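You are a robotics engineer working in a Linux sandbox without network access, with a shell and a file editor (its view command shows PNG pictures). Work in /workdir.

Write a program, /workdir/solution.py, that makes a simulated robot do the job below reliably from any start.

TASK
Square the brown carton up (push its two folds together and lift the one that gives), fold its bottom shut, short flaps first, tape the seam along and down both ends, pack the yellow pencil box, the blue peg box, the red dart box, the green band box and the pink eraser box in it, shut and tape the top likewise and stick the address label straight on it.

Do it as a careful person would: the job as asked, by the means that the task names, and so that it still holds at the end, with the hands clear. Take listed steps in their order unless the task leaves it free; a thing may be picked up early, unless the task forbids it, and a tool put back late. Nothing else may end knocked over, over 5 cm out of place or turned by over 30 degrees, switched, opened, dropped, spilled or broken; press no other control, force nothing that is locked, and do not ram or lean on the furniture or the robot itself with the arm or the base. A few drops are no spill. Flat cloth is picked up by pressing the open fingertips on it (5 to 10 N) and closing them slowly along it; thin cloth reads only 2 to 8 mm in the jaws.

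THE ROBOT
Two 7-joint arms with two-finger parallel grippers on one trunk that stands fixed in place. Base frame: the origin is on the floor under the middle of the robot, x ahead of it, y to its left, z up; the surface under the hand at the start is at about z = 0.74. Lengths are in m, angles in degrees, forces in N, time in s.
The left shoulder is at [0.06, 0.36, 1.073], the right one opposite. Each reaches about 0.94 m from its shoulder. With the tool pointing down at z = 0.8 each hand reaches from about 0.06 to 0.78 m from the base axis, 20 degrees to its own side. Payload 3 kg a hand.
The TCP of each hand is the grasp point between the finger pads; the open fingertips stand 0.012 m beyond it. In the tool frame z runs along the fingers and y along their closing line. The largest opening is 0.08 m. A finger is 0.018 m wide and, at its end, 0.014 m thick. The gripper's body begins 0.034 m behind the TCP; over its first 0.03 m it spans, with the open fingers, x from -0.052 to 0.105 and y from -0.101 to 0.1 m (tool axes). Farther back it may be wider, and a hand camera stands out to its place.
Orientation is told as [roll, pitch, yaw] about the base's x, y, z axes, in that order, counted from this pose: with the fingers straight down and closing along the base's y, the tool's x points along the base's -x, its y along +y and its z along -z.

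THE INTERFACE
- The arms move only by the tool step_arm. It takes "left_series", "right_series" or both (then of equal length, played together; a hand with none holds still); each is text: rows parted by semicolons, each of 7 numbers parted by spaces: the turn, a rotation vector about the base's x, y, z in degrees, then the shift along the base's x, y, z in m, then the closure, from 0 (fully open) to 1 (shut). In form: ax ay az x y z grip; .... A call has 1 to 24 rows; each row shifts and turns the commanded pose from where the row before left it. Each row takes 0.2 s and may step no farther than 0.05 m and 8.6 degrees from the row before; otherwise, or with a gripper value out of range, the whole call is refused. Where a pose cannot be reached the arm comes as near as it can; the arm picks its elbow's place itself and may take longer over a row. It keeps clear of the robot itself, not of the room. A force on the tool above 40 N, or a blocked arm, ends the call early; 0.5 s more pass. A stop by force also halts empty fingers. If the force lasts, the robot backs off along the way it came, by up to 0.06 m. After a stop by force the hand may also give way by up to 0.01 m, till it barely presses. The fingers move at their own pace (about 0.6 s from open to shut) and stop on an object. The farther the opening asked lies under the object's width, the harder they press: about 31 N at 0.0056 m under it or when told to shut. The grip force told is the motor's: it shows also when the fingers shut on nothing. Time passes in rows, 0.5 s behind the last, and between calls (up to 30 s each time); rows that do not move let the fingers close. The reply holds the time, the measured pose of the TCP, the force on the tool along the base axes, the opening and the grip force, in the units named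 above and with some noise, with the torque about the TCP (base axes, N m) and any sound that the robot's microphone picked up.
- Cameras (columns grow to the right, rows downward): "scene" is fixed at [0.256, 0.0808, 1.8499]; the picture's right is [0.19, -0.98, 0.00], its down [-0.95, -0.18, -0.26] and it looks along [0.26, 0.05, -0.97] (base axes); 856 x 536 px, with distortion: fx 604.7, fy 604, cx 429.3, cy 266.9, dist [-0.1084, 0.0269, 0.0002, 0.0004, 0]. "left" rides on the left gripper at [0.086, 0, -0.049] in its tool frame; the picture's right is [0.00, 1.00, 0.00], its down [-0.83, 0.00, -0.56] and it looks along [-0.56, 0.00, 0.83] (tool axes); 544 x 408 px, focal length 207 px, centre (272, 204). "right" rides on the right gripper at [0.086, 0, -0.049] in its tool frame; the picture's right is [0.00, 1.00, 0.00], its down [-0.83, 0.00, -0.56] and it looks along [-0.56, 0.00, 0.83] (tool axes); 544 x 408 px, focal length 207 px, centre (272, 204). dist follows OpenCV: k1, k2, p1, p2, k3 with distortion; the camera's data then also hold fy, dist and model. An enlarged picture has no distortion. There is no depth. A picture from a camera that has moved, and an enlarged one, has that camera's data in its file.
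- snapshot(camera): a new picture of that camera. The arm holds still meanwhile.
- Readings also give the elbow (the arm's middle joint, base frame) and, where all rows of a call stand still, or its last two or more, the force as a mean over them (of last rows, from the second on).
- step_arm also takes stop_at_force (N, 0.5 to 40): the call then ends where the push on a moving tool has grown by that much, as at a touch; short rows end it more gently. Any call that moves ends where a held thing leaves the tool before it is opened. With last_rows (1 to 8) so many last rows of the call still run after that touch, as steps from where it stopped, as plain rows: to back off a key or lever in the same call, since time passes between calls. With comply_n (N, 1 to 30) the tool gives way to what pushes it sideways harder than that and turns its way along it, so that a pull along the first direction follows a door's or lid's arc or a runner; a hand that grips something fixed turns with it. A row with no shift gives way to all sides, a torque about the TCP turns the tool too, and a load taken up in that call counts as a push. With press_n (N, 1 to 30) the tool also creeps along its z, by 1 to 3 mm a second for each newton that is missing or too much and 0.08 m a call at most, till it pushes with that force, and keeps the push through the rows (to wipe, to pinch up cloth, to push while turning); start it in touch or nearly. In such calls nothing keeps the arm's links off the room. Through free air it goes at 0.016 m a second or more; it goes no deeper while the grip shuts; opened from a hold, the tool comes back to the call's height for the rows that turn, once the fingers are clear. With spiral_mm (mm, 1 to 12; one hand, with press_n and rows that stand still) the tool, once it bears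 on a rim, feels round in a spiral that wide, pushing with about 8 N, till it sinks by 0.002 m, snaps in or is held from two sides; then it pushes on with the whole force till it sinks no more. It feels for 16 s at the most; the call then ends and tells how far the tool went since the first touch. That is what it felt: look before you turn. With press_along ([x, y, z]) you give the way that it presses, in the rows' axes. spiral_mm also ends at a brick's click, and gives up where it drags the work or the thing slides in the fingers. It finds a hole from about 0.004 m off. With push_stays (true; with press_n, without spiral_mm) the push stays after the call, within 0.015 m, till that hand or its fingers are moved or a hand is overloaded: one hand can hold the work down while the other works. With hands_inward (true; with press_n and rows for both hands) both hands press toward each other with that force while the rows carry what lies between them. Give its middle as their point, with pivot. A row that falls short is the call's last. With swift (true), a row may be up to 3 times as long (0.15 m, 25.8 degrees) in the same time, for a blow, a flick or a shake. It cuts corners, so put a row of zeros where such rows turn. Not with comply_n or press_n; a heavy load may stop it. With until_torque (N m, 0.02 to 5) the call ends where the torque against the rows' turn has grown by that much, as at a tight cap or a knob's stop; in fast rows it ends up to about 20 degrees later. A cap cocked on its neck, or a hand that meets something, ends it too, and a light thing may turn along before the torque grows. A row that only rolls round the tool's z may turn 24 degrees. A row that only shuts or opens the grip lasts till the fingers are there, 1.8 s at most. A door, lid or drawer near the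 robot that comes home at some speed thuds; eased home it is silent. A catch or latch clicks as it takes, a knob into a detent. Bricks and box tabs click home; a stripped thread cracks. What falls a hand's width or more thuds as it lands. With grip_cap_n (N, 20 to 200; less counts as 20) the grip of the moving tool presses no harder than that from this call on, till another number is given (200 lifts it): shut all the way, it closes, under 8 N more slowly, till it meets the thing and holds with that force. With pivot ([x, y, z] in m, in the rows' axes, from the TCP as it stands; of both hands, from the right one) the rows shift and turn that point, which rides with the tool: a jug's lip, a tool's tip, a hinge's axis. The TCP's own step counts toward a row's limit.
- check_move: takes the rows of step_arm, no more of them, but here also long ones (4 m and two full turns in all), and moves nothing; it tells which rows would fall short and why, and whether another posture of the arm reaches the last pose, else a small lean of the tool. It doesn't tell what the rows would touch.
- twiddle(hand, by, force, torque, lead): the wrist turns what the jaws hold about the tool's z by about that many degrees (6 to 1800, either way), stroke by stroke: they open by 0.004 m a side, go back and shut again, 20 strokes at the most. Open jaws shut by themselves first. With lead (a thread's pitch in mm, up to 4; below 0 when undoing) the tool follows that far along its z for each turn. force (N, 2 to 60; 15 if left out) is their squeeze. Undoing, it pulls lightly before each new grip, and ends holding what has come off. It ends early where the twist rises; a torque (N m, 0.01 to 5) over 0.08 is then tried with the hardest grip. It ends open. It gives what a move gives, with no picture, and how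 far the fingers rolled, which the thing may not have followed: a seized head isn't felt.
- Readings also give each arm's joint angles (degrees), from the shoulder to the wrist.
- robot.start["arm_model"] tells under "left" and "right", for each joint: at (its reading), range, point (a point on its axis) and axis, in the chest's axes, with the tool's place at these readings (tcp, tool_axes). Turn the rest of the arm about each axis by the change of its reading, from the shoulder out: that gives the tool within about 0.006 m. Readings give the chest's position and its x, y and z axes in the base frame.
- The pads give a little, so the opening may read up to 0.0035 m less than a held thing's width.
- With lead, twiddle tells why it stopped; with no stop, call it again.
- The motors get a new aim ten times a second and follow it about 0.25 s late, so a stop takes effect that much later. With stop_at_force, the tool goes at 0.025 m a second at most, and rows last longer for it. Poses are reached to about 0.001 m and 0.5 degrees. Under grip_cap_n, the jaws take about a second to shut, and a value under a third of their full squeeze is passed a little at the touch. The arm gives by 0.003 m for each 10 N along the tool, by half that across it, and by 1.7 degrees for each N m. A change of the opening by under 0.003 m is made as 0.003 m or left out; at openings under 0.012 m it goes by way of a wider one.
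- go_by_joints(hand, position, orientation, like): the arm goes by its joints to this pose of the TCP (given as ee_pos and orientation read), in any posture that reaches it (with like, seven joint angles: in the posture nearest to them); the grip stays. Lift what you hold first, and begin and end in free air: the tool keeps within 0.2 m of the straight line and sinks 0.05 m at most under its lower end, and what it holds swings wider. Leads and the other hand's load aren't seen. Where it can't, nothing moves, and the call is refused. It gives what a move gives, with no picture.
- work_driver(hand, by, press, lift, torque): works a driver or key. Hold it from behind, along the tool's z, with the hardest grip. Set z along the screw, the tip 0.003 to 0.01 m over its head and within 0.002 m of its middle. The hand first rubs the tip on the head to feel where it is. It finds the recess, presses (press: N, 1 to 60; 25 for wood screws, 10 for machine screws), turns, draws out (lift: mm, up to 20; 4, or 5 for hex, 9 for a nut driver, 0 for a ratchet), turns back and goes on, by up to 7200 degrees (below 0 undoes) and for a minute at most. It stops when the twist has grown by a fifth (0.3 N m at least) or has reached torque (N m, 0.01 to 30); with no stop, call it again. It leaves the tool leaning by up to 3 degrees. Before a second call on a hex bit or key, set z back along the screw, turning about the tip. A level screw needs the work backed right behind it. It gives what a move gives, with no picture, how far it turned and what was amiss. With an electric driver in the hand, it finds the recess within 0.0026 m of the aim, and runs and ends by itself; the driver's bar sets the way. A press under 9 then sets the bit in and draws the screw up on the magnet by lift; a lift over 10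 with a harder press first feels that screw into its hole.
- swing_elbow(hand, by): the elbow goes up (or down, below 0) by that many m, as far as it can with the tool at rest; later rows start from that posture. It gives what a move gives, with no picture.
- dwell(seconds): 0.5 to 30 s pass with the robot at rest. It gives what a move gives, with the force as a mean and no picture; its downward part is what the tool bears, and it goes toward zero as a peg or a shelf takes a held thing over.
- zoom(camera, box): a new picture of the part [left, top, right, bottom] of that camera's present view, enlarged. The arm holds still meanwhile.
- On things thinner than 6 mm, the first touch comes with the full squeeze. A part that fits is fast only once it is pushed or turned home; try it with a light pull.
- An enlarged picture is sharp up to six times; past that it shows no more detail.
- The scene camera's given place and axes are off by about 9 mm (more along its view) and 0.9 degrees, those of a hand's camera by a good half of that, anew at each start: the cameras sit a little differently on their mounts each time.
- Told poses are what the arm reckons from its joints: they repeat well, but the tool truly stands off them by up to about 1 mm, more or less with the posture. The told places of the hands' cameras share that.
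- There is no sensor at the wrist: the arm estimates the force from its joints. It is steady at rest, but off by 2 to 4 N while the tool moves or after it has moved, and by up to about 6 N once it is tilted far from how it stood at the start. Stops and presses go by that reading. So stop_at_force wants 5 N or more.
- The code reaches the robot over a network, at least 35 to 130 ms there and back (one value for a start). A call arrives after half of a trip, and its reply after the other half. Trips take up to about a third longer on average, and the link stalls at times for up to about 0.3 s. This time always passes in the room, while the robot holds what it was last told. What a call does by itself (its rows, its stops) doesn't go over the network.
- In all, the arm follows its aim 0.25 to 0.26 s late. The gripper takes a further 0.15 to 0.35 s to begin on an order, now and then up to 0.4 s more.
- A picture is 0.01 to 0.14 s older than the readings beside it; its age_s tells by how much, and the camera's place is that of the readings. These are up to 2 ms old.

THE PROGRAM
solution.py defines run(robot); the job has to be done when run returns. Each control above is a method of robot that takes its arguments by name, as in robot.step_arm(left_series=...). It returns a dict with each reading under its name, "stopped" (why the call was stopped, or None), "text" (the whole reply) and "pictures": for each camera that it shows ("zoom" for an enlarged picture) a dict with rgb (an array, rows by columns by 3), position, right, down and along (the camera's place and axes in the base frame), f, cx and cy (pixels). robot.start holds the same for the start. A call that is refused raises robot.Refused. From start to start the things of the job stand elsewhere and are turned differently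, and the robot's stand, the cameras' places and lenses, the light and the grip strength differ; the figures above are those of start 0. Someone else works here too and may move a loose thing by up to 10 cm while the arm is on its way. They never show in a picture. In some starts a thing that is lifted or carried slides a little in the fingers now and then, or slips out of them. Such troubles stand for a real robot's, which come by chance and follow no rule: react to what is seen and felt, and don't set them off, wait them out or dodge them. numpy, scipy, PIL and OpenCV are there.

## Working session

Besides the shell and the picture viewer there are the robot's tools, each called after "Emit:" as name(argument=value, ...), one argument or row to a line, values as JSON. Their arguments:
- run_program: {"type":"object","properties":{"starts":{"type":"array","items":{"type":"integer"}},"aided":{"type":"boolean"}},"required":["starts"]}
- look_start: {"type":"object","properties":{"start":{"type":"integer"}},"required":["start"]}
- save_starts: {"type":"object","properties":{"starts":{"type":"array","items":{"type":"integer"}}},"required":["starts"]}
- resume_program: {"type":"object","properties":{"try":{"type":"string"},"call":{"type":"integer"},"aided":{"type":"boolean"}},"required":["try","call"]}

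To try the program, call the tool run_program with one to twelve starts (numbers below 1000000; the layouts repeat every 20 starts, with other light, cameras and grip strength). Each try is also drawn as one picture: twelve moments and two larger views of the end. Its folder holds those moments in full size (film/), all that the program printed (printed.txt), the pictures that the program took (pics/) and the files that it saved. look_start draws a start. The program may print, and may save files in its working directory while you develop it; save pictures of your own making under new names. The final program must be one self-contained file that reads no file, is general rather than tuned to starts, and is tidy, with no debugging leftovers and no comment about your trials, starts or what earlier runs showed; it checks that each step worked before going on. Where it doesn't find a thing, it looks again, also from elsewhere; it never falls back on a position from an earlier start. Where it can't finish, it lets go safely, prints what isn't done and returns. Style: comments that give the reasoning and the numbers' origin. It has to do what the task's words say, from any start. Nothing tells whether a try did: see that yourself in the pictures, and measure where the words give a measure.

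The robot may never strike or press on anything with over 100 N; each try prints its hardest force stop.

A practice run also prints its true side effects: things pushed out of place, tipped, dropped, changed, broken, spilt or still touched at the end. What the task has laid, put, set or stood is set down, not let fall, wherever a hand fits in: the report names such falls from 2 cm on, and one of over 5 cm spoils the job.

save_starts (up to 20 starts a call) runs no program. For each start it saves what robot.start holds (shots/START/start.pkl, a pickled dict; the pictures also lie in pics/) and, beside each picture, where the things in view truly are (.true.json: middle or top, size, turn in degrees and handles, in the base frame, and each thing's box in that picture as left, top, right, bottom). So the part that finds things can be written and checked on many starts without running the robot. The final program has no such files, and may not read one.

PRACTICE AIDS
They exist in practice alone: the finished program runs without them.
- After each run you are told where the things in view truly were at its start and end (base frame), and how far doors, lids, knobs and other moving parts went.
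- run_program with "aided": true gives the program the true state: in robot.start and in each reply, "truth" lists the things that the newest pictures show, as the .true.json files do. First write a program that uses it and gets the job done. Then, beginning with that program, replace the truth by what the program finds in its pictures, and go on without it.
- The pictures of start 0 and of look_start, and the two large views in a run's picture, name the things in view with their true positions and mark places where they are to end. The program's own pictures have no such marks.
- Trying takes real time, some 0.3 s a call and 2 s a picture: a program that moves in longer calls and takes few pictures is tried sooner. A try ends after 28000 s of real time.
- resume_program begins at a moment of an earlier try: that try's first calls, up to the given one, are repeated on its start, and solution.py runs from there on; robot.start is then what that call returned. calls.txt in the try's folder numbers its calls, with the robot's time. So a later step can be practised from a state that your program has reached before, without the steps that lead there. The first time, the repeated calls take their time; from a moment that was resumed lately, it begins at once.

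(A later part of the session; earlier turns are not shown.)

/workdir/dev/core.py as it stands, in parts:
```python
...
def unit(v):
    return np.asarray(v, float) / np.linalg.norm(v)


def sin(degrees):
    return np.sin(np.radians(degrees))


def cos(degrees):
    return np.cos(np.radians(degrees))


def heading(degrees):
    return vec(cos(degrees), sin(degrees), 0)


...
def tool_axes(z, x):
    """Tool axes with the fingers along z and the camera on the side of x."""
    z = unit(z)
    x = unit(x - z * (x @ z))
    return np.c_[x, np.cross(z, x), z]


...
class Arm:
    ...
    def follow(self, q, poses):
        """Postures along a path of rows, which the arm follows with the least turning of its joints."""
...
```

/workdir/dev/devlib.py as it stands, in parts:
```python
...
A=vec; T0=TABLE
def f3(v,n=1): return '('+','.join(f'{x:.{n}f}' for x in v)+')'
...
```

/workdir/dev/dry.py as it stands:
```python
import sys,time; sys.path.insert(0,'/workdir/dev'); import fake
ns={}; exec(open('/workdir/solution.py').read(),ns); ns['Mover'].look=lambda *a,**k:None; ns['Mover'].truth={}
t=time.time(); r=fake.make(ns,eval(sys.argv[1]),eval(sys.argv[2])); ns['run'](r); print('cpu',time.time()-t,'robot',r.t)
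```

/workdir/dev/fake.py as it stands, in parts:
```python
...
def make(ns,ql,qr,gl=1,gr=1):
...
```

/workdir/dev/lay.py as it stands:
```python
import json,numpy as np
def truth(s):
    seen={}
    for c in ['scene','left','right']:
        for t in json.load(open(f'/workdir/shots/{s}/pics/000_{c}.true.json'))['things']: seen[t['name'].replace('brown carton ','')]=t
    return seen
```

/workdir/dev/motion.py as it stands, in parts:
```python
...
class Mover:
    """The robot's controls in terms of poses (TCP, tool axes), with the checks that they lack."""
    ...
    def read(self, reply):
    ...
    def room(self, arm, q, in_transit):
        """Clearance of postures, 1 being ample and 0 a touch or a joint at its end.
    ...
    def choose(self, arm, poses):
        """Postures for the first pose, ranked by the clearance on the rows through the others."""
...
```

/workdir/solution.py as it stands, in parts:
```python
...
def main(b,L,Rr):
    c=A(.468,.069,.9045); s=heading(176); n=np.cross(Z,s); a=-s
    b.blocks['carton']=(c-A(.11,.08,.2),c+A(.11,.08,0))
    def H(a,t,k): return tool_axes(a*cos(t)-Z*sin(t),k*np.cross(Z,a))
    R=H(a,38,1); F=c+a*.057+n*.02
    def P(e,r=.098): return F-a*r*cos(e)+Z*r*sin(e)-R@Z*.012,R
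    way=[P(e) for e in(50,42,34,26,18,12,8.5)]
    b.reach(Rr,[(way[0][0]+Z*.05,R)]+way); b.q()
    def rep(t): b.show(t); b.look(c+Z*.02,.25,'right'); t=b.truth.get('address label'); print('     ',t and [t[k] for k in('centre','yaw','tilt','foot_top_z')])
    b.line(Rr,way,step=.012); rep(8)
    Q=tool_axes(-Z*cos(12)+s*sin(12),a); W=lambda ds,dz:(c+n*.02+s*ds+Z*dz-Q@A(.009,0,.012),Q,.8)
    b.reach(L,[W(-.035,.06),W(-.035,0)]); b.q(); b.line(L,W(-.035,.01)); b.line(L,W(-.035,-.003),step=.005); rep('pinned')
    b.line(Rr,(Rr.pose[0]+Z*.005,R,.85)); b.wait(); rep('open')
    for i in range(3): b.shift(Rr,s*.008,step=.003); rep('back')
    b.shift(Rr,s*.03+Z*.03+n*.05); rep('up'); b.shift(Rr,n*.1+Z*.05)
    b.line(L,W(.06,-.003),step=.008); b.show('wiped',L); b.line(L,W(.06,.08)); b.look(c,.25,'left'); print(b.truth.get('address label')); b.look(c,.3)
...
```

```bash
cd /workdir && cat > /tmp/k0.py <<'E'
import sys; sys.path.insert(0,'/workdir/dev')
ns={}; exec(''.join(open('/workdir/dev/'+f).read() for f in('core.py','motion.py','devlib.py','keep.py')),ns); globals().update(ns)
import fake,itertools
r=fake.make(ns,[5,-31,4,153,2,59,-83],[9,-31,1,153,1,59,9]); b=Mover(r); b.wall=.52; b.leaflet=.63; L,Rr=b.arms
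def best(arm,P,put=False):
    q,cl=b.choose(arm,P)
    if not len(q): return -9,None,None
    path=arm.follow(q[0],P)
    if put: arm.joints=path[-1]
    return cl[0],q[0],b.room(arm,path,False).min(1)
E
cat > /tmp/k2.py <<'E'
exec(open('/tmp/k0.py').read())
s=heading(180); n=np.cross(Z,s); a=-s
for cx in(.44,.5):
  c=A(cx,.05,.838)
  for k in(1,-1):
    R=tool_axes(a*cos(38)-Z*sin(38),k*np.cross(Z,a)); F=c+a*.057+n*.03
    way=[(F-a*.098*cos(e)+Z*.098*sin(e)-R@Z*.012,R) for e in(60,40,8.5)]
    cl,q,ro=best(Rr,way,True); print(cx,k,f'{cl:.2f}',f3(q,0),f3(ro))
    res=[]
    for away,left,yaw in itertools.product((12,30),(0,25,45),(0,45,90,135,180,-45,-90,-135)):
        z=unit(-Z+s*np.tan(np.radians(away))+n*np.tan(np.radians(left))); Q=tool_axes(z,heading(yaw))
        if (Q@A(.11,0,-.062))[2]<.005 or (Q@A(0,0,-.046))[2]-abs(Q[2,1])*.102<.005: continue
        p=c+n*.02-s*.035-z*.012
        cl,q,ro=best(L,[(p+Z*.06,Q),(p,Q)])
        if q is not None: res.append((round(cl,2),away,left,yaw,f3(q,0),f3(ro)))
    for x in sorted(res)[::-1][:4]: print('   ',*x)
E
python3 /tmp/k2.py
```

```text
0.44 1 1.62 (-5,13,58,139,-100,48,-137) (1.6,15.3,3.0,5.4,3.5)
    0.17 12 0 45 (32,15,5,123,8,52,-103) (2.5,1.9,3.0,8.0,0.2)
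    0.11 12 25 45 (36,11,-3,132,44,42,-139) (2.1,2.0,3.0,7.4,0.1)
    -0.05 30 25 -135 (26,19,2,120,37,63,51) (2.7,1.8,3.0,8.3,-0.0)
    -0.14 12 0 -135 (32,15,5,123,8,52,77) (2.1,1.9,3.0,8.0,-0.1)
0.44 -1 1.62 (-5,13,58,139,-100,48,43) (1.6,17.6,3.0,5.4,4.1)
    0.17 12 0 45 (32,15,5,123,8,52,-103) (2.5,1.9,3.0,8.0,0.2)
    0.11 12 25 45 (36,11,-3,132,44,42,-139) (2.1,2.0,3.0,7.4,0.1)
    -0.05 30 25 -135 (26,19,2,120,37,63,51) (2.7,1.8,3.0,8.3,-0.0)
    -0.14 12 0 -135 (32,15,5,123,8,52,77) (2.1,1.9,3.0,8.0,-0.1)
0.5 1 1.96 (25,13,21,131,-100,38,-139) (2.0,15.3,3.0,7.0,3.5)
    0.17 12 0 45 (29,22,4,112,6,56,-105) (3.1,1.8,3.0,8.6,0.2)
    0.11 12 25 45 (26,18,3,121,38,45,-137) (2.6,1.7,3.0,8.2,0.1)
    -0.05 30 25 -135 (20,27,5,107,33,67,53) (3.3,1.7,3.0,8.8,-0.0)
    -0.14 12 0 -135 (29,22,4,112,6,56,75) (2.2,1.8,3.0,8.6,-0.1)
0.5 -1 1.96 (25,13,21,131,-100,38,41) (2.0,17.6,3.0,7.0,3.9)
    0.17 12 0 45 (29,22,4,112,6,56,-105) (3.1,1.8,3.0,8.6,0.2)
    0.11 12 25 45 (26,18,3,121,38,45,-137) (2.6,1.7,3.0,8.2,0.1)
    -0.05 30 25 -135 (20,27,5,107,33,67,53) (3.3,1.7,3.0,8.8,-0.0)
    -0.14 12 0 -135 (29,22,4,112,6,56,75) (2.2,1.8,3.0,8.6,-0.1)
```

```bash
cd /workdir && sed -i 's/Q=tool_axes(-Z\*cos(12)+s\*sin(12),a); W=lambda ds,dz:(c+n\*.02+s\*ds+Z\*dz-Q@A(.009,0,.012),Q,.8)/Q=tool_axes(-Z*cos(15)+s*sin(15),a-n); W=lambda ds,dz:(c+n*.02+s*ds+Z*(dz+.004)-Q@A(0,0,.012),Q,1)/; s/W(-.035/W(-.042/g' solution.py && python3 dev/dry.py "[6,-32,4,153,2,59,-82]" "[-14,-3,-9,162,148,34,-77]" 2>&1 | grep -v None | cut -c1-120
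```

```text
   q (6,-32,4,153,2,59,-82) (-29,-5,82,133,-71,39,-157)
[8] |L (417,297,1050) e(0.0,0.0,0.0) F(0.0,0.0,0.0) w0.0 |R (417,52,926) e(-0.0,0.0,0.0) F(0.0,0.0,0.0) w0.0
  !plan left (0.14,0.14,0.14) (31,13,1,113,7,67,-109)
   q (31,13,1,113,7,67,-109) (-56,-26,110,137,-68,23,-142)
[pinned] |L (512,46,917) e(-0.0,0.0,0.0) F(0.0,0.0,0.0) w0.0 |R (417,52,926) e(-0.0,0.0,0.0) F(0.0,0.0,0.0) w0.0
[open] |L (512,46,917) e(-0.0,0.0,0.0) F(0.0,0.0,0.0) w0.0 |R (417,52,931) e(-0.0,0.0,0.0) F(0.0,0.0,0.0) w12.0
[back] |L (512,46,917) e(-0.0,0.0,0.0) F(0.0,0.0,0.0) w0.0 |R (409,53,931) e(0.0,0.0,0.0) F(0.0,0.0,0.0) w12.0
[back] |L (512,46,917) e(-0.0,0.0,0.0) F(0.0,0.0,0.0) w0.0 |R (401,54,931) e(0.0,0.0,0.0) F(0.0,0.0,0.0) w12.0
[back] |L (512,46,917) e(-0.0,0.0,0.0) F(0.0,0.0,0.0) w0.0 |R (393,54,931) e(0.0,-0.0,0.0) F(0.0,0.0,0.0) w12.0
[up] |L (512,46,917) e(-0.0,0.0,0.0) F(0.0,0.0,0.0) w0.0 |R (359,20,979) e(-1.2,13.7,18.0) F(0.0,0.0,0.0) w12.0
[wiped] |L (410,53,917) e(0.0,-0.0,0.0) F(0.0,0.0,0.0) w0.0
cpu 0.17944550514221191 robot 23.90444898437279
```

Emit:
resume_program(
  try="060_start8",
  call=168,
  aided=true,
)

```text
start 8: the program ran to its end; ended at 258 s after 26 calls; force stops 0; side effects: none; picture: runs/062_start8/film.png
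truly, at the start (base frame, m): brown carton middle [0.478, 0.02, 0.742], turned -90.0 degrees; yellow pencil box middle [0.41, 0.441, 0.754], turned 4.0 degrees; brown carton inside top [0.438, 0.02, 0.813], turned -90.0 degrees; blue peg box middle [0.413, 0.356, 0.76], turned 4.0 degrees; red dart box middle [0.422, 0.272, 0.755], turned 4.0 degrees; green band box middle [0.521, 0.415, 0.761], turned 4.0 degrees; pink eraser box middle [0.528, 0.315, 0.757], turned 4.0 degrees; address label middle [0.522, -0.485, 0.815], turned -90.0 degrees; brown carton back top flap middle [0.559, -0.12, 0.751], turned to 0.0 degrees (shut 90.0, open 0.0); brown carton front top flap middle [0.559, 0.02, 0.742], turned to 0.0 degrees (shut 90.0, open 0.0); brown carton left top flap middle [0.555, 0.05, 0.748], turned to 0.0 degrees (shut 90.0, open 0.0); brown carton back wall middle [0.478, -0.12, 0.751], turned to 178.0 degrees (shut 90.0, open 0.0); brown carton left wall middle [0.478, 0.05, 0.748], turned to 2.0 degrees (shut 90.0, open 0.0); carton leaflet middle [0.788, -0.055, 0.873], turned -90.0 degrees; brown carton back bottom flap middle [0.397, -0.12, 0.751], turned to 0.0 degrees (shut 90.0, open 0.0); brown carton front bottom flap middle [0.397, 0.02, 0.742], turned to 0.0 degrees (shut 90.0, open 0.0)
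truly, at the end (base frame, m): brown carton middle [0.372, 0.148, 0.856], turned 175.0 degrees; yellow pencil box middle [0.41, 0.441, 0.754], turned 4.0 degrees; brown carton inside top [0.366, 0.076, 0.896], turned 175.0 degrees; blue peg box middle [0.413, 0.356, 0.76], turned 4.0 degrees; red dart box middle [0.422, 0.272, 0.755], turned 4.0 degrees; green band box middle [0.521, 0.415, 0.761], turned 4.0 degrees; pink eraser box middle [0.528, 0.315, 0.757], turned 4.0 degrees; address label middle [0.364, 0.056, 0.904], turned -95.0 degrees; brown carton left bottom flap middle [0.432, 0.071, 0.898], turned to 89.9 degrees (shut 90.0, open 0.0); brown carton back bottom flap middle [0.363, 0.04, 0.902], turned to 90.1 degrees (shut 90.0, open 0.0); brown carton front bottom flap middle [0.369, 0.112, 0.902], turned to 90.2 degrees (shut 90.0, open 0.0); brown carton right bottom flap middle [0.3, 0.081, 0.898], turned to 89.9 degrees (shut 90.0, open 0.0); brown carton back wall middle [0.36, 0.004, 0.856], turned to 90.4 degrees (shut 90.0, open 0.0); brown carton right wall middle [0.264, 0.084, 0.856], turned to 89.6 degrees (shut 90.0, open 0.0); brown carton back top flap middle [0.36, 0.005, 0.775], turned to 0.9 degrees (shut 90.0, open 0.0); brown carton front top flap middle [0.372, 0.147, 0.775], turned to 0.8 degrees (shut 90.0, open 0.0)
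truly, parts that move: brown carton back top flap turns from 90 (shut) to 0 (open) degrees: 0 at the start, 0 to 1.2 on the way, 0.9 at the end; brown carton front top flap turns from 90 (shut) to 0 (open) degrees: 0 at the start, 0 to 0.9 on the way, 0.8 at the end; brown carton left top flap turns from 90 (shut) to 0 (open) degrees: 0 at the start, 0 to 0 on the way, 0 at the end; brown carton back wall turns from 90 (shut) to 0 (open) degrees: 178 at the start, 90.4 to 178 on the way, 90.4 at the end; brown carton left wall turns from 90 (shut) to 0 (open) degrees: 2 at the start, 2 to 89.6 on the way, 89.6 at the end; brown carton back bottom flap turns from 90 (shut) to 0 (open) degrees: 0 at the start, 0 to 90.1 on the way, 90.1 at the end; brown carton front bottom flap turns from 90 (shut) to 0 (open) degrees: 0 at the start, 0 to 90.3 on the way, 90.2 at the end; brown carton right bottom flap turns from 90 (shut) to 0 (open) degrees: 90 at the start, 89.9 to 90 on the way, 89.9 at the end
   q (6,-32,4,153,2,59,-82) (-29,-4,82,133,-72,40,-156)
[8] |L (420,300,1050) e(-0.1,0.1,0.0) F(1.9,-0.9,0.0) w0.0 |R (417,53,927) e(-0.4,0.3,0.4) F(-1.0,1.9,0.6) w0.3
    {} [[0.472, 0.14, 0.857], 176.0, 90]
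      [[0.469, 0.048, 0.916], -94.0, 0, [0.904, 0.928]]
  !plan left (0.13,0.13,0.13) (31,13,1,113,7,67,-109)
   q (29,14,4,113,7,67,-108) (-6,23,67,135,-97,62,-137)
[pinned] |L (512,46,919) e(0.2,-0.0,2.3) F(-1.8,1.5,6.0) w0.0 |R (417,53,927) e(-0.2,0.1,0.6) F(-0.7,0.6,1.2) w0.3
    {} [[0.473, 0.141, 0.856], 176.0, 90]
      [[0.469, 0.049, 0.916], -94.0, 0, [0.904, 0.928]]
[open] |L (512,46,919) e(0.3,-0.2,2.3) F(-0.8,0.5,5.0) w0.0 |R (417,53,931) e(-0.0,0.3,-0.5) F(-1.5,0.7,-0.6) w12.2
    {} [[0.473, 0.14, 0.856], 176.0, 90]
      [[0.467, 0.049, 0.915], -94.0, 10, [0.904, 0.927]]
[back] |L (512,46,919) e(0.4,-0.2,2.3) F(-0.6,0.1,4.8) w0.0 |R (409,54,931) e(0.0,0.6,-0.2) F(-1.7,-1.4,0.1) w12.2
    {} [[0.473, 0.14, 0.856], 176.0, 90]
      [[0.466, 0.049, 0.913], -94.0, 9, [0.904, 0.922]]
[back] |L (512,46,919) e(0.4,-0.2,2.3) F(-0.7,0.3,4.9) w0.0 |R (401,54,931) e(-0.4,0.8,-0.4) F(-0.5,0.7,-0.3) w12.2
    {} [[0.473, 0.14, 0.856], 176.0, 90]
      [[0.465, 0.049, 0.904], -94.0, 0, [0.904, 0.904]]
[back] |L (512,46,919) e(0.4,-0.2,2.3) F(-0.5,0.2,4.8) w0.0 |R (393,55,931) e(-0.7,0.8,-0.3) F(-2.4,0.1,0.4) w12.2
    {} [[0.473, 0.14, 0.856], 176.0, 90]
      [[0.465, 0.049, 0.904], -94.0, 0, [0.904, 0.904]]
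[up] |L (511,46,920) e(-0.1,-0.4,2.4) F(0.3,0.3,2.8) w0.0 |R (359,7,961) e(-1.0,0.5,-0.1) F(-1.6,0.4,0.4) w12.2
    {} [[0.472, 0.14, 0.857], 176.0, 90]
      [[0.464, 0.049, 0.904], -94.0, 0, [0.904, 0.905]]
[wiped] |L (412,53,919) e(2.1,-0.3,2.1) F(4.6,0.8,3.3) w0.0
    {} [[0.372, 0.148, 0.856], 175.0, 90]
{'name': 'address label', 'centre': [0.364, 0.056, 0.904], 'size': [0.076, 0.114, 0.0], 'yaw': -95.0, 'tilt': 0, 'foot_top_z': [0.904, 0.904]}
    {} [[0.372, 0.148, 0.856], 175.0, 90]
```

```bash
cd /workdir && python3 dev/mont.py last 5 380 -10:
```

```text
/workdir/runs/062_start8 10 (1900, 570)
```

View /workdir/pics/m.png

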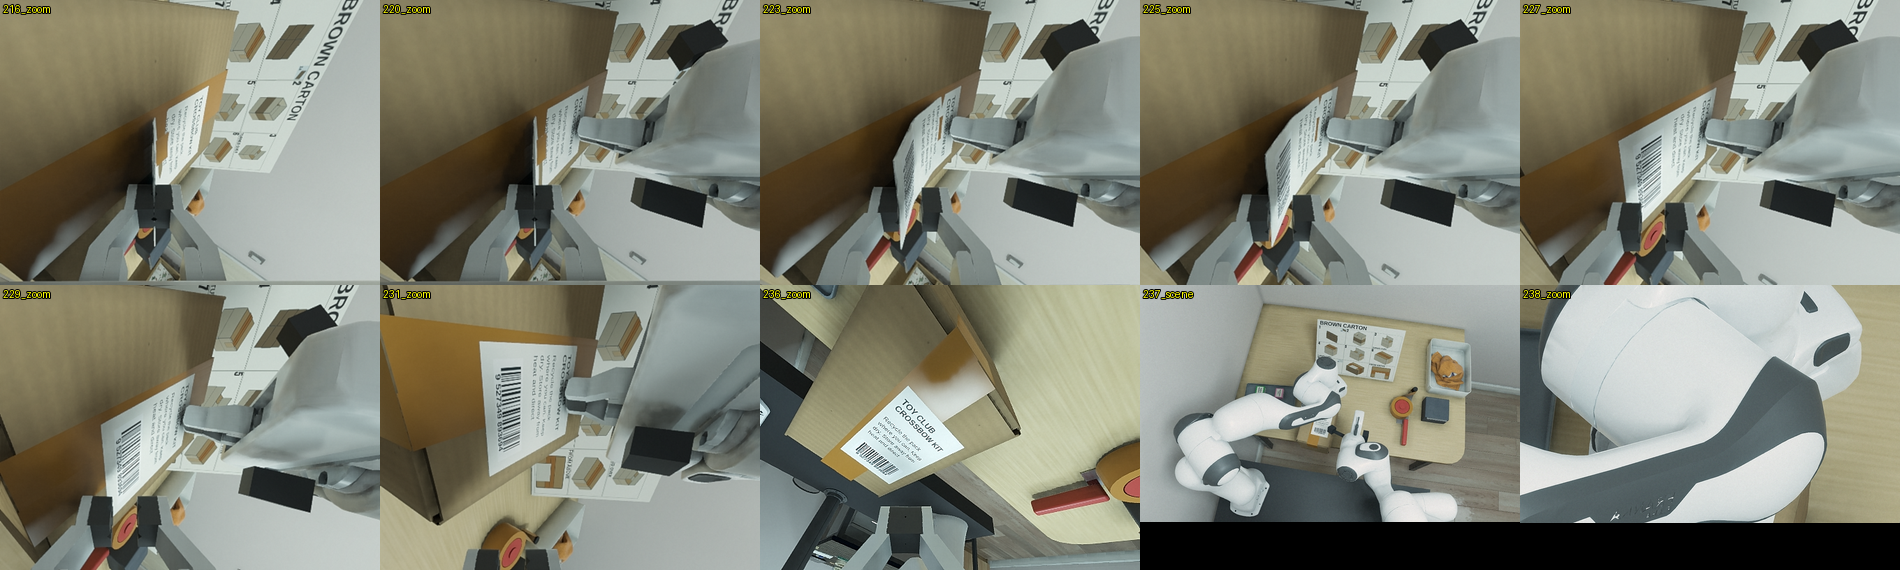

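```bash
cd /workdir
for r in 018 035 047; do echo "== $r"; sed -n '/^def main/,$p' runs/${r}_start8/solution.py | head -30; done; tail -8 runs/018_start8/printed.txt | cut -c1-200; grep -n -A8 "def gunpose" dev/xlib.py; python3 -c "
import cv2; print(cv2.__version__, hasattr(cv2,'SIFT_create'))"
```

```text
== 018
== 035
def main(b):
    n0=rot(X,-14)@-Y; B0=cframe(n0,-X); h='left'; c0=A(.478,-.1035,.84)
    b.move(left=(A(.45,.15,1.1),None,.55),right=(A(.45,-.3,1.1),None,.55)); b.go('right',A(.4,-.42,1.1))
    grip=c0+A(-.107,-.072,0)-B0[:,0]*.045; c=A(.48,.06,T0+.1155)
    P=stand(b,h,c0,B0,grip,c,cframe(azn(3),Z),dry=True); R=P[0][1]
    transit(b,h,grip-R[:,2]*.06,R,like=[30,30,40,124,-105,60,-27]); b.look(c0,.5); b.angles()
    b.go(h,grip,step=.015); b.go(h,g=1); b.wait(); b.show("pinch",[h])
    b.move(**{h:P[1:]},step=.03); b.show('stood',[h]); b.go(h,g=.6); b.wait(); b.by(h,-b.R[h][:,2]*.06); joints(b)
    b.look(c,.5); b.angles()
    shortflaps(b,c,.8975); longflaps(b,c,.8975); c,s,n,m=cpose(b,.9045); print(c,s)
    takegun(b); tape1(b,c,s); tape2(b,c,s); b.snap()
def run(robot):
    b=Bot(robot)
    try: main(b)
    except Stop: b.look(A(.48,0,.85),.7); print('ABORT')
== 047
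def main(b):
    c=A(.4664,.0706,.9045); s=unit(A(-.9962,.0872,0)); h='right'; n=np.cross(Z,s)
    G=lambda al,ds,dz:gunR(al,c+s*ds+Z*dz,s,UG,-.001,PIT)
    b.p[h],b.R[h]=G(55,.06,.012)
    def to(*a,**k):
        b.move(right=[G(*a)],step=k.get('step',.008),turn=k.get('turn',5)); b.show(a); print('      M',mom(b,h))
    to(40,.08,.012); to(25,.1,.013); joints(b); to(22,.111,.01); to(22,.115,.003); to(22,.115,-.006); to(22,.112,-.015)
    for z in(-.03,-.045,-.06,-.07): to(22,.112,z)
    joints(b)
    for a in(30,36,42,46,50): to(a,.113,-.07,turn=3)
    to(50,.14,-.07); b.by("left",Z*.04); b.by("left",Z*.02-n*.12); to(60,.14,.05,step=.03); to(90,.05,.1,step=.03,turn=8); b.by(h,n*.15)
    b.look(c+s*.08,.3); b.angles()
    b.go('left',c-n*.15+Z*.1,frame(-Z,x=-n))
    b.go('left',*cam_pose(c+s*.22+Z*.1-n*.05,c+s*.1-Z*.03,Z)); joints(b); b.look(c+s*.1-Z*.03,.3,'left')
def run(robot):
    b=Bot(robot)
    try: main(b)
    except Stop: b.look(A(.48,0,.85),.7); print('ABORT')
[off] |L (479,3,937) e(0.6,1.2,2.0) F(1.4,2.8,4.3) w56 |R (478,-168,870) e(0.2,-0.1,-0.9) F(1.8,-0.9,0.8) w56 
    {'back wall': 57.0, 'left wall': 123.0, 'right wall': 123.0, 'back b': 0.0, 'back t': 0.0, 'left b': 0.0, 'left t': 0.0, 'right b': -0.0} {'centre': [0.479, -0.034, 0.839], 'yaw': -90.0, 'tilt': 7
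[off] |L (478,2,935) e(0.1,0.3,-0.3) F(1.2,-0.1,0.6) w56 |R (478,-192,870) e(-0.3,0.6,-0.7) F(0.4,1.8,-1.0) w56 
    {'back wall': 102.1, 'back b': -0.0, 'back t': -0.0, 'left wall': 77.9, 'left b': 0.0, 'left t': 0.0, 'front b': 0.1, 'front t': 0.1} {'centre': [0.479, -0.035, 0.841], 'yaw': -90.0, 'tilt': 78}
[off] |L (478,2,935) e(0.3,0.6,-0.2) F(1.2,0.0,0.7) w56 |R (478,-218,870) e(0.5,0.0,-1.0) F(1.4,2.3,0.8) w56 
    {'back wall': 102.1, 'left wall': 77.9, 'back t': 0.0, 'back b': 0.0, 'left b': 0.0, 'left t': 0.0, 'front b': 0.1, 'front t': 0.1} {'centre': [0.479, -0.035, 0.841], 'yaw': -90.0, 'tilt': 78}
    {'back wall': 104.0, 'back b': 0.0, 'back t': 0.0, 'left wall': 76.0, 'front b': 0.1, 'front t': 0.1, 'left b': 0.0} {'centre': [0.479, -0.032, 0.84], 'yaw': -90.0, 'tilt': 76}
{'back wall': [0.478, -0.175, 0.841], 'left wall': [0.479, -0.079, 0.94]} [-4.5, 7.2, 30.6, 140.1, 87.6, 45.4, 41.9] [-18.3, 12.3, 20.4, 144.5, 73.8, 55.2, 29.7]
116:def gunpose(al,roller,s=-X,ug=-.195,dw=0.):
117-    u=-(s*np.cos(np.radians(al))+Z*np.sin(np.radians(al))); w=np.cross(Z,s); v=np.cross(w,u)
118-    return np.asarray(roller)+ug*u+.034*v+dw*w,frame(-w,x=-u)
119-def mom(b,h): return f3(b.last[h+'_moment'],2)
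4.12.0 True
```

```bash
cd /workdir && cat > /tmp/k3.py <<'E'
exec(open('/tmp/k0.py').read())
from lay import truth
import json
for i in range(20):
    T=truth(i); f=T['brown carton']; e=-heading(f['yaw']); m=A(*f['centre'])-e*.07; t=np.cross(Z,e)
    g=T.get('red tape gun'); tr=T.get('grey stock tray'); lab=T.get('address label'); lf=T.get('carton leaflet'); fd=T.get('label feeder')
    o=f"{i:2} m{f3(m[:2],3)} yaw{f['yaw']+90:4.0f}"
    if g:
        u=heading(g['yaw']); v=np.cross(Z,u); gc=A(*g['centre']); roller=gc+u*.138-v*.052; roll=roller-u*.104+v*.059
        d=roll-(m-e*.17); o+=f" gun{f3(gc[:2],2)}{g['yaw']:4.0f} roll out {-d@e-.053:.3f} along {d@t:.3f}"
    if tr:
        u=heading(tr['yaw']); v=np.cross(Z,u); ds=[]
        for k in(-.04,0,.04):
            d=m+e*.17+t*k-A(*tr['centre']); ds.append(np.hypot(max(abs(d@u)-tr['size'][0]/2,0),max(abs(d@v)-tr['size'][1]/2,0)))
        o+=f" tray {min(ds):.3f}"
    if lab: o+=f" label{f3(lab['centre'][:2],2)}{lab['yaw']+90:4.0f}"
    if lf: o+=f" leaf{f3(lf['centre'][:2],2)}{lf['yaw']+90:4.0f}"
    print(o)
print(g,tr,lf,fd)
E
python3 /tmp/k3.py
```

```text
 0 m(0.469,0.120) yaw -23 tray 0.043 label(0.49,-0.35)  24
 1 m(0.488,-0.012) yaw  22 tray 0.088 label(0.47,-0.54)  15
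 2 m(0.552,0.118) yaw -12 gun(0.59,-0.15)   2 roll out 0.021 along -0.124 tray 0.098 label(0.62,-0.36)   1
 3 m(0.425,0.070) yaw  -9 tray 0.049 label(0.48,-0.43)   1
 4 m(0.434,0.027) yaw   0 label(0.49,-0.44)  29 leaf(0.81,0.03)   7
 5 m(0.428,-0.050) yaw   0 label(0.47,-0.48)   0
 6 m(0.561,-0.074) yaw  27 gun(0.56,-0.33)   8 roll out 0.006 along 0.083 tray 0.123 label(0.55,-0.51)  15
 7 m(0.462,0.022) yaw  10 tray 0.084 label(0.54,-0.43)   1 leaf(0.81,0.02)   0
 8 m(0.478,-0.050) yaw   0 label(0.52,-0.48)   0 leaf(0.79,-0.06)   0
 9 m(0.488,-0.018) yaw  26 tray 0.034 label(0.54,-0.51)   8
10 m(0.432,0.053) yaw  -8 tray 0.035 label(0.40,-0.46) -15 leaf(0.73,-0.01)   2
11 m(0.490,0.011) yaw  40 gun(0.49,-0.31)  -1 roll out 0.042 along 0.174 tray 0.073 label(0.48,-0.48)  13 leaf(0.83,0.00)   0
12 m(0.552,-0.023) yaw  26 tray 0.039 label(0.49,-0.47) -11
13 m(0.508,-0.024) yaw -17 gun(0.56,-0.30)  -8 roll out 0.008 along -0.166 tray 0.052 label(0.54,-0.50)  -2
14 m(0.539,-0.032) yaw -17 tray 0.032 label(0.53,-0.52)  -7
15 m(0.476,0.042) yaw  13 gun(0.52,-0.24)  -3 roll out 0.064 along -0.010 tray 0.056 label(0.50,-0.43)   1 leaf(0.87,0.05)   1
16 m(0.562,-0.026) yaw  13 tray 0.065 label(0.58,-0.45)   3Traceback (most recent call last):
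  File "/tmp/k3.py", line 5, in <module>
    T=truth(i); f=T['brown carton']; e=-heading(f['yaw']); m=A(*f['centre'])-e*.07; t=np.cross(Z,e)
                  ~^^^^^^^^^^^^^^^^
KeyError: 'brown carton'
```

```bash
cd /workdir && tail -16 runs/018_start8/solution.py; grep -v "^    {" runs/018_start8/printed.txt | cut -c1-140; python3 - <<'E'
import sys; sys.path.insert(0,'dev')
from lay import truth
T=truth(11)
for k in('red tape gun','grey stock tray','carton leaflet','label feeder','brown carton','front bottom flap','left top flap','back wall','left wall'): print(T.get(k))
print(T.keys())
E
```

```text
    def st(f,pre,up=0):
        Q=rot(Z,yaw*f)@rot(n0,turn*f); c=c0+(c1-c0)*f+Z*(up+lift*np.sin(np.pi*f)**.7); o=[]
        for side in(-1,1):
            R=Q@Rw@handR(side,n0,tau,g0); p=c+Q@Rw@(grip+side*n0*(half-pre)); o.append((p-R@TIP,R,g))
        return o
    def to(*a,step=.015,**k):
        l,r=st(*a,**k); b.move(left=l,right=r,step=step)
    to(0,-.035,up=.05,step=.04); to(0,-.02); to(0,pre,step=.006); b.show('press')
    ls,rs=zip(*[st(f,pre,.006) for f in np.linspace(0,1,15)]); b.move(left=list(ls),right=list(rs),step=.015); b.show('turned')
    to(1,pre,.001,step=.003); b.show('down'); to(1,-.02,.001,step=.008); to(1,-.04,.05,step=.03)
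def run(robot):
    b=Bot(robot); C=A(.478,-.06,.86)
    square(b,A(.478,-.08,T0),Y); b.look(C,.6); b.angles()
    for i in range(3):
        b.by('right',A(0,-.025,0),step=.005); b.show('off'); b.look(C,.6); b.angles()
    b.by('left',A(0,.05,0),step=.01); b.look(C,.6); b.angles(); print({k:v['centre'] for k,v in b.truth.items() if 'wall' in k},b.last['left_joint angles'],b.last['right_joint angles'])
[push] |L (478,130,755) e(0.5,9.1,0.2) F(1.8,24.3,1.0) w56 |R (478,-228,753) e(-0.3,-9.0,-1.3) F(-1.6,-25.3,3.4) w56 
[32] |L (478,127,817) e(0.0,4.4,-0.9) F(2.2,11.7,-0.4) w56 |R (477,-229,783) e(-0.6,-3.5,-1.9) F(0.7,-8.8,-0.5) w56 
[143] |L (479,5,937) e(0.9,3.1,1.9) F(0.8,8.0,4.2) w56 |R (479,-146,872) e(1.1,-3.6,0.9) F(1.6,-7.3,2.5) w56 
[off] |L (479,3,937) e(0.6,1.2,2.0) F(1.4,2.8,4.3) w56 |R (478,-168,870) e(0.2,-0.1,-0.9) F(1.8,-0.9,0.8) w56 
[off] |L (478,2,935) e(0.1,0.3,-0.3) F(1.2,-0.1,0.6) w56 |R (478,-192,870) e(-0.3,0.6,-0.7) F(0.4,1.8,-1.0) w56 
[off] |L (478,2,935) e(0.3,0.6,-0.2) F(1.2,0.0,0.7) w56 |R (478,-218,870) e(0.5,0.0,-1.0) F(1.4,2.3,0.8) w56 
{'back wall': [0.478, -0.175, 0.841], 'left wall': [0.479, -0.079, 0.94]} [-4.5, 7.2, 30.6, 140.1, 87.6, 45.4, 41.9] [-18.3, 12.3, 20.4, 144
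{'name': 'red tape gun', 'centre': [0.493, -0.31, 0.769], 'size': [0.307, 0.125, 0.058], 'yaw': -1.0, 'tilt': 0, 'foot_top_z': [0.74, 0.798], 'handles': [[0.4, -0.326, 0.769]], 'box': [31, 0, 172, 200]}
{'name': 'grey stock tray', 'centre': [0.552, 0.327, 0.746], 'size': [0.225, 0.27, 0.012], 'yaw': -102.0, 'tilt': 0, 'foot_top_z': [0.74, 0.752], 'box': [437, 46, 544, 212]}
{'name': 'carton leaflet', 'centre': [0.831, 0.004, 0.873], 'size': [0.42, 0.193, 0.265], 'yaw': -90.0, 'tilt': 0, 'foot_top_z': [0.74, 1.005], 'box': [201, 222, 472, 396]}
None
{'name': 'brown carton', 'centre': [0.445, 0.065, 0.742], 'size': [0.2, 0.091, 0.004], 'yaw': -50.0, 'tilt': 0, 'foot_top_z': [0.74, 0.743]}
{'name': 'brown carton front bottom flap', 'centre': [0.384, 0.012, 0.742], 'handles': [[0.342, 0.019, 0.742]], 'moves': 'turns', 'axis': [-0.65, 0.76, 0.0], 'pivot': [0.411, 0.035, 0.742], 'now': 0.0, 'shut_open': [90.0, 0.0], 'box': [351, 0, 367, 25]}
None
{'name': 'brown carton back wall', 'centre': [0.536, -0.042, 0.751], 'moves': 'turns', 'axis': [-0.76, -0.65, 0.0], 'pivot': [0.601, -0.118, 0.749], 'now': 178.0, 'shut_open': [90.0, 0.0], 'box': [241, 24, 398, 180]}
{'name': 'brown carton left wall', 'centre': [0.426, 0.088, 0.748], 'moves': 'turns', 'axis': [-0.76, -0.65, 0.0], 'pivot': [0.471, 0.035, 0.749], 'now': 2.0, 'shut_open': [90.0, 0.0], 'box': [368, 0, 512, 90]}
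dict_keys(['brown carton', 'yellow pencil box', 'inside', 'blue peg box', 'red dart box', 'green band box', 'pink eraser box', 'address label', 'back wall', 'back bottom flap', 'back top flap', 'red tape gun', 'front bottom flap', 'carton leaflet', 'left wall', 'grey stock tray'])
```

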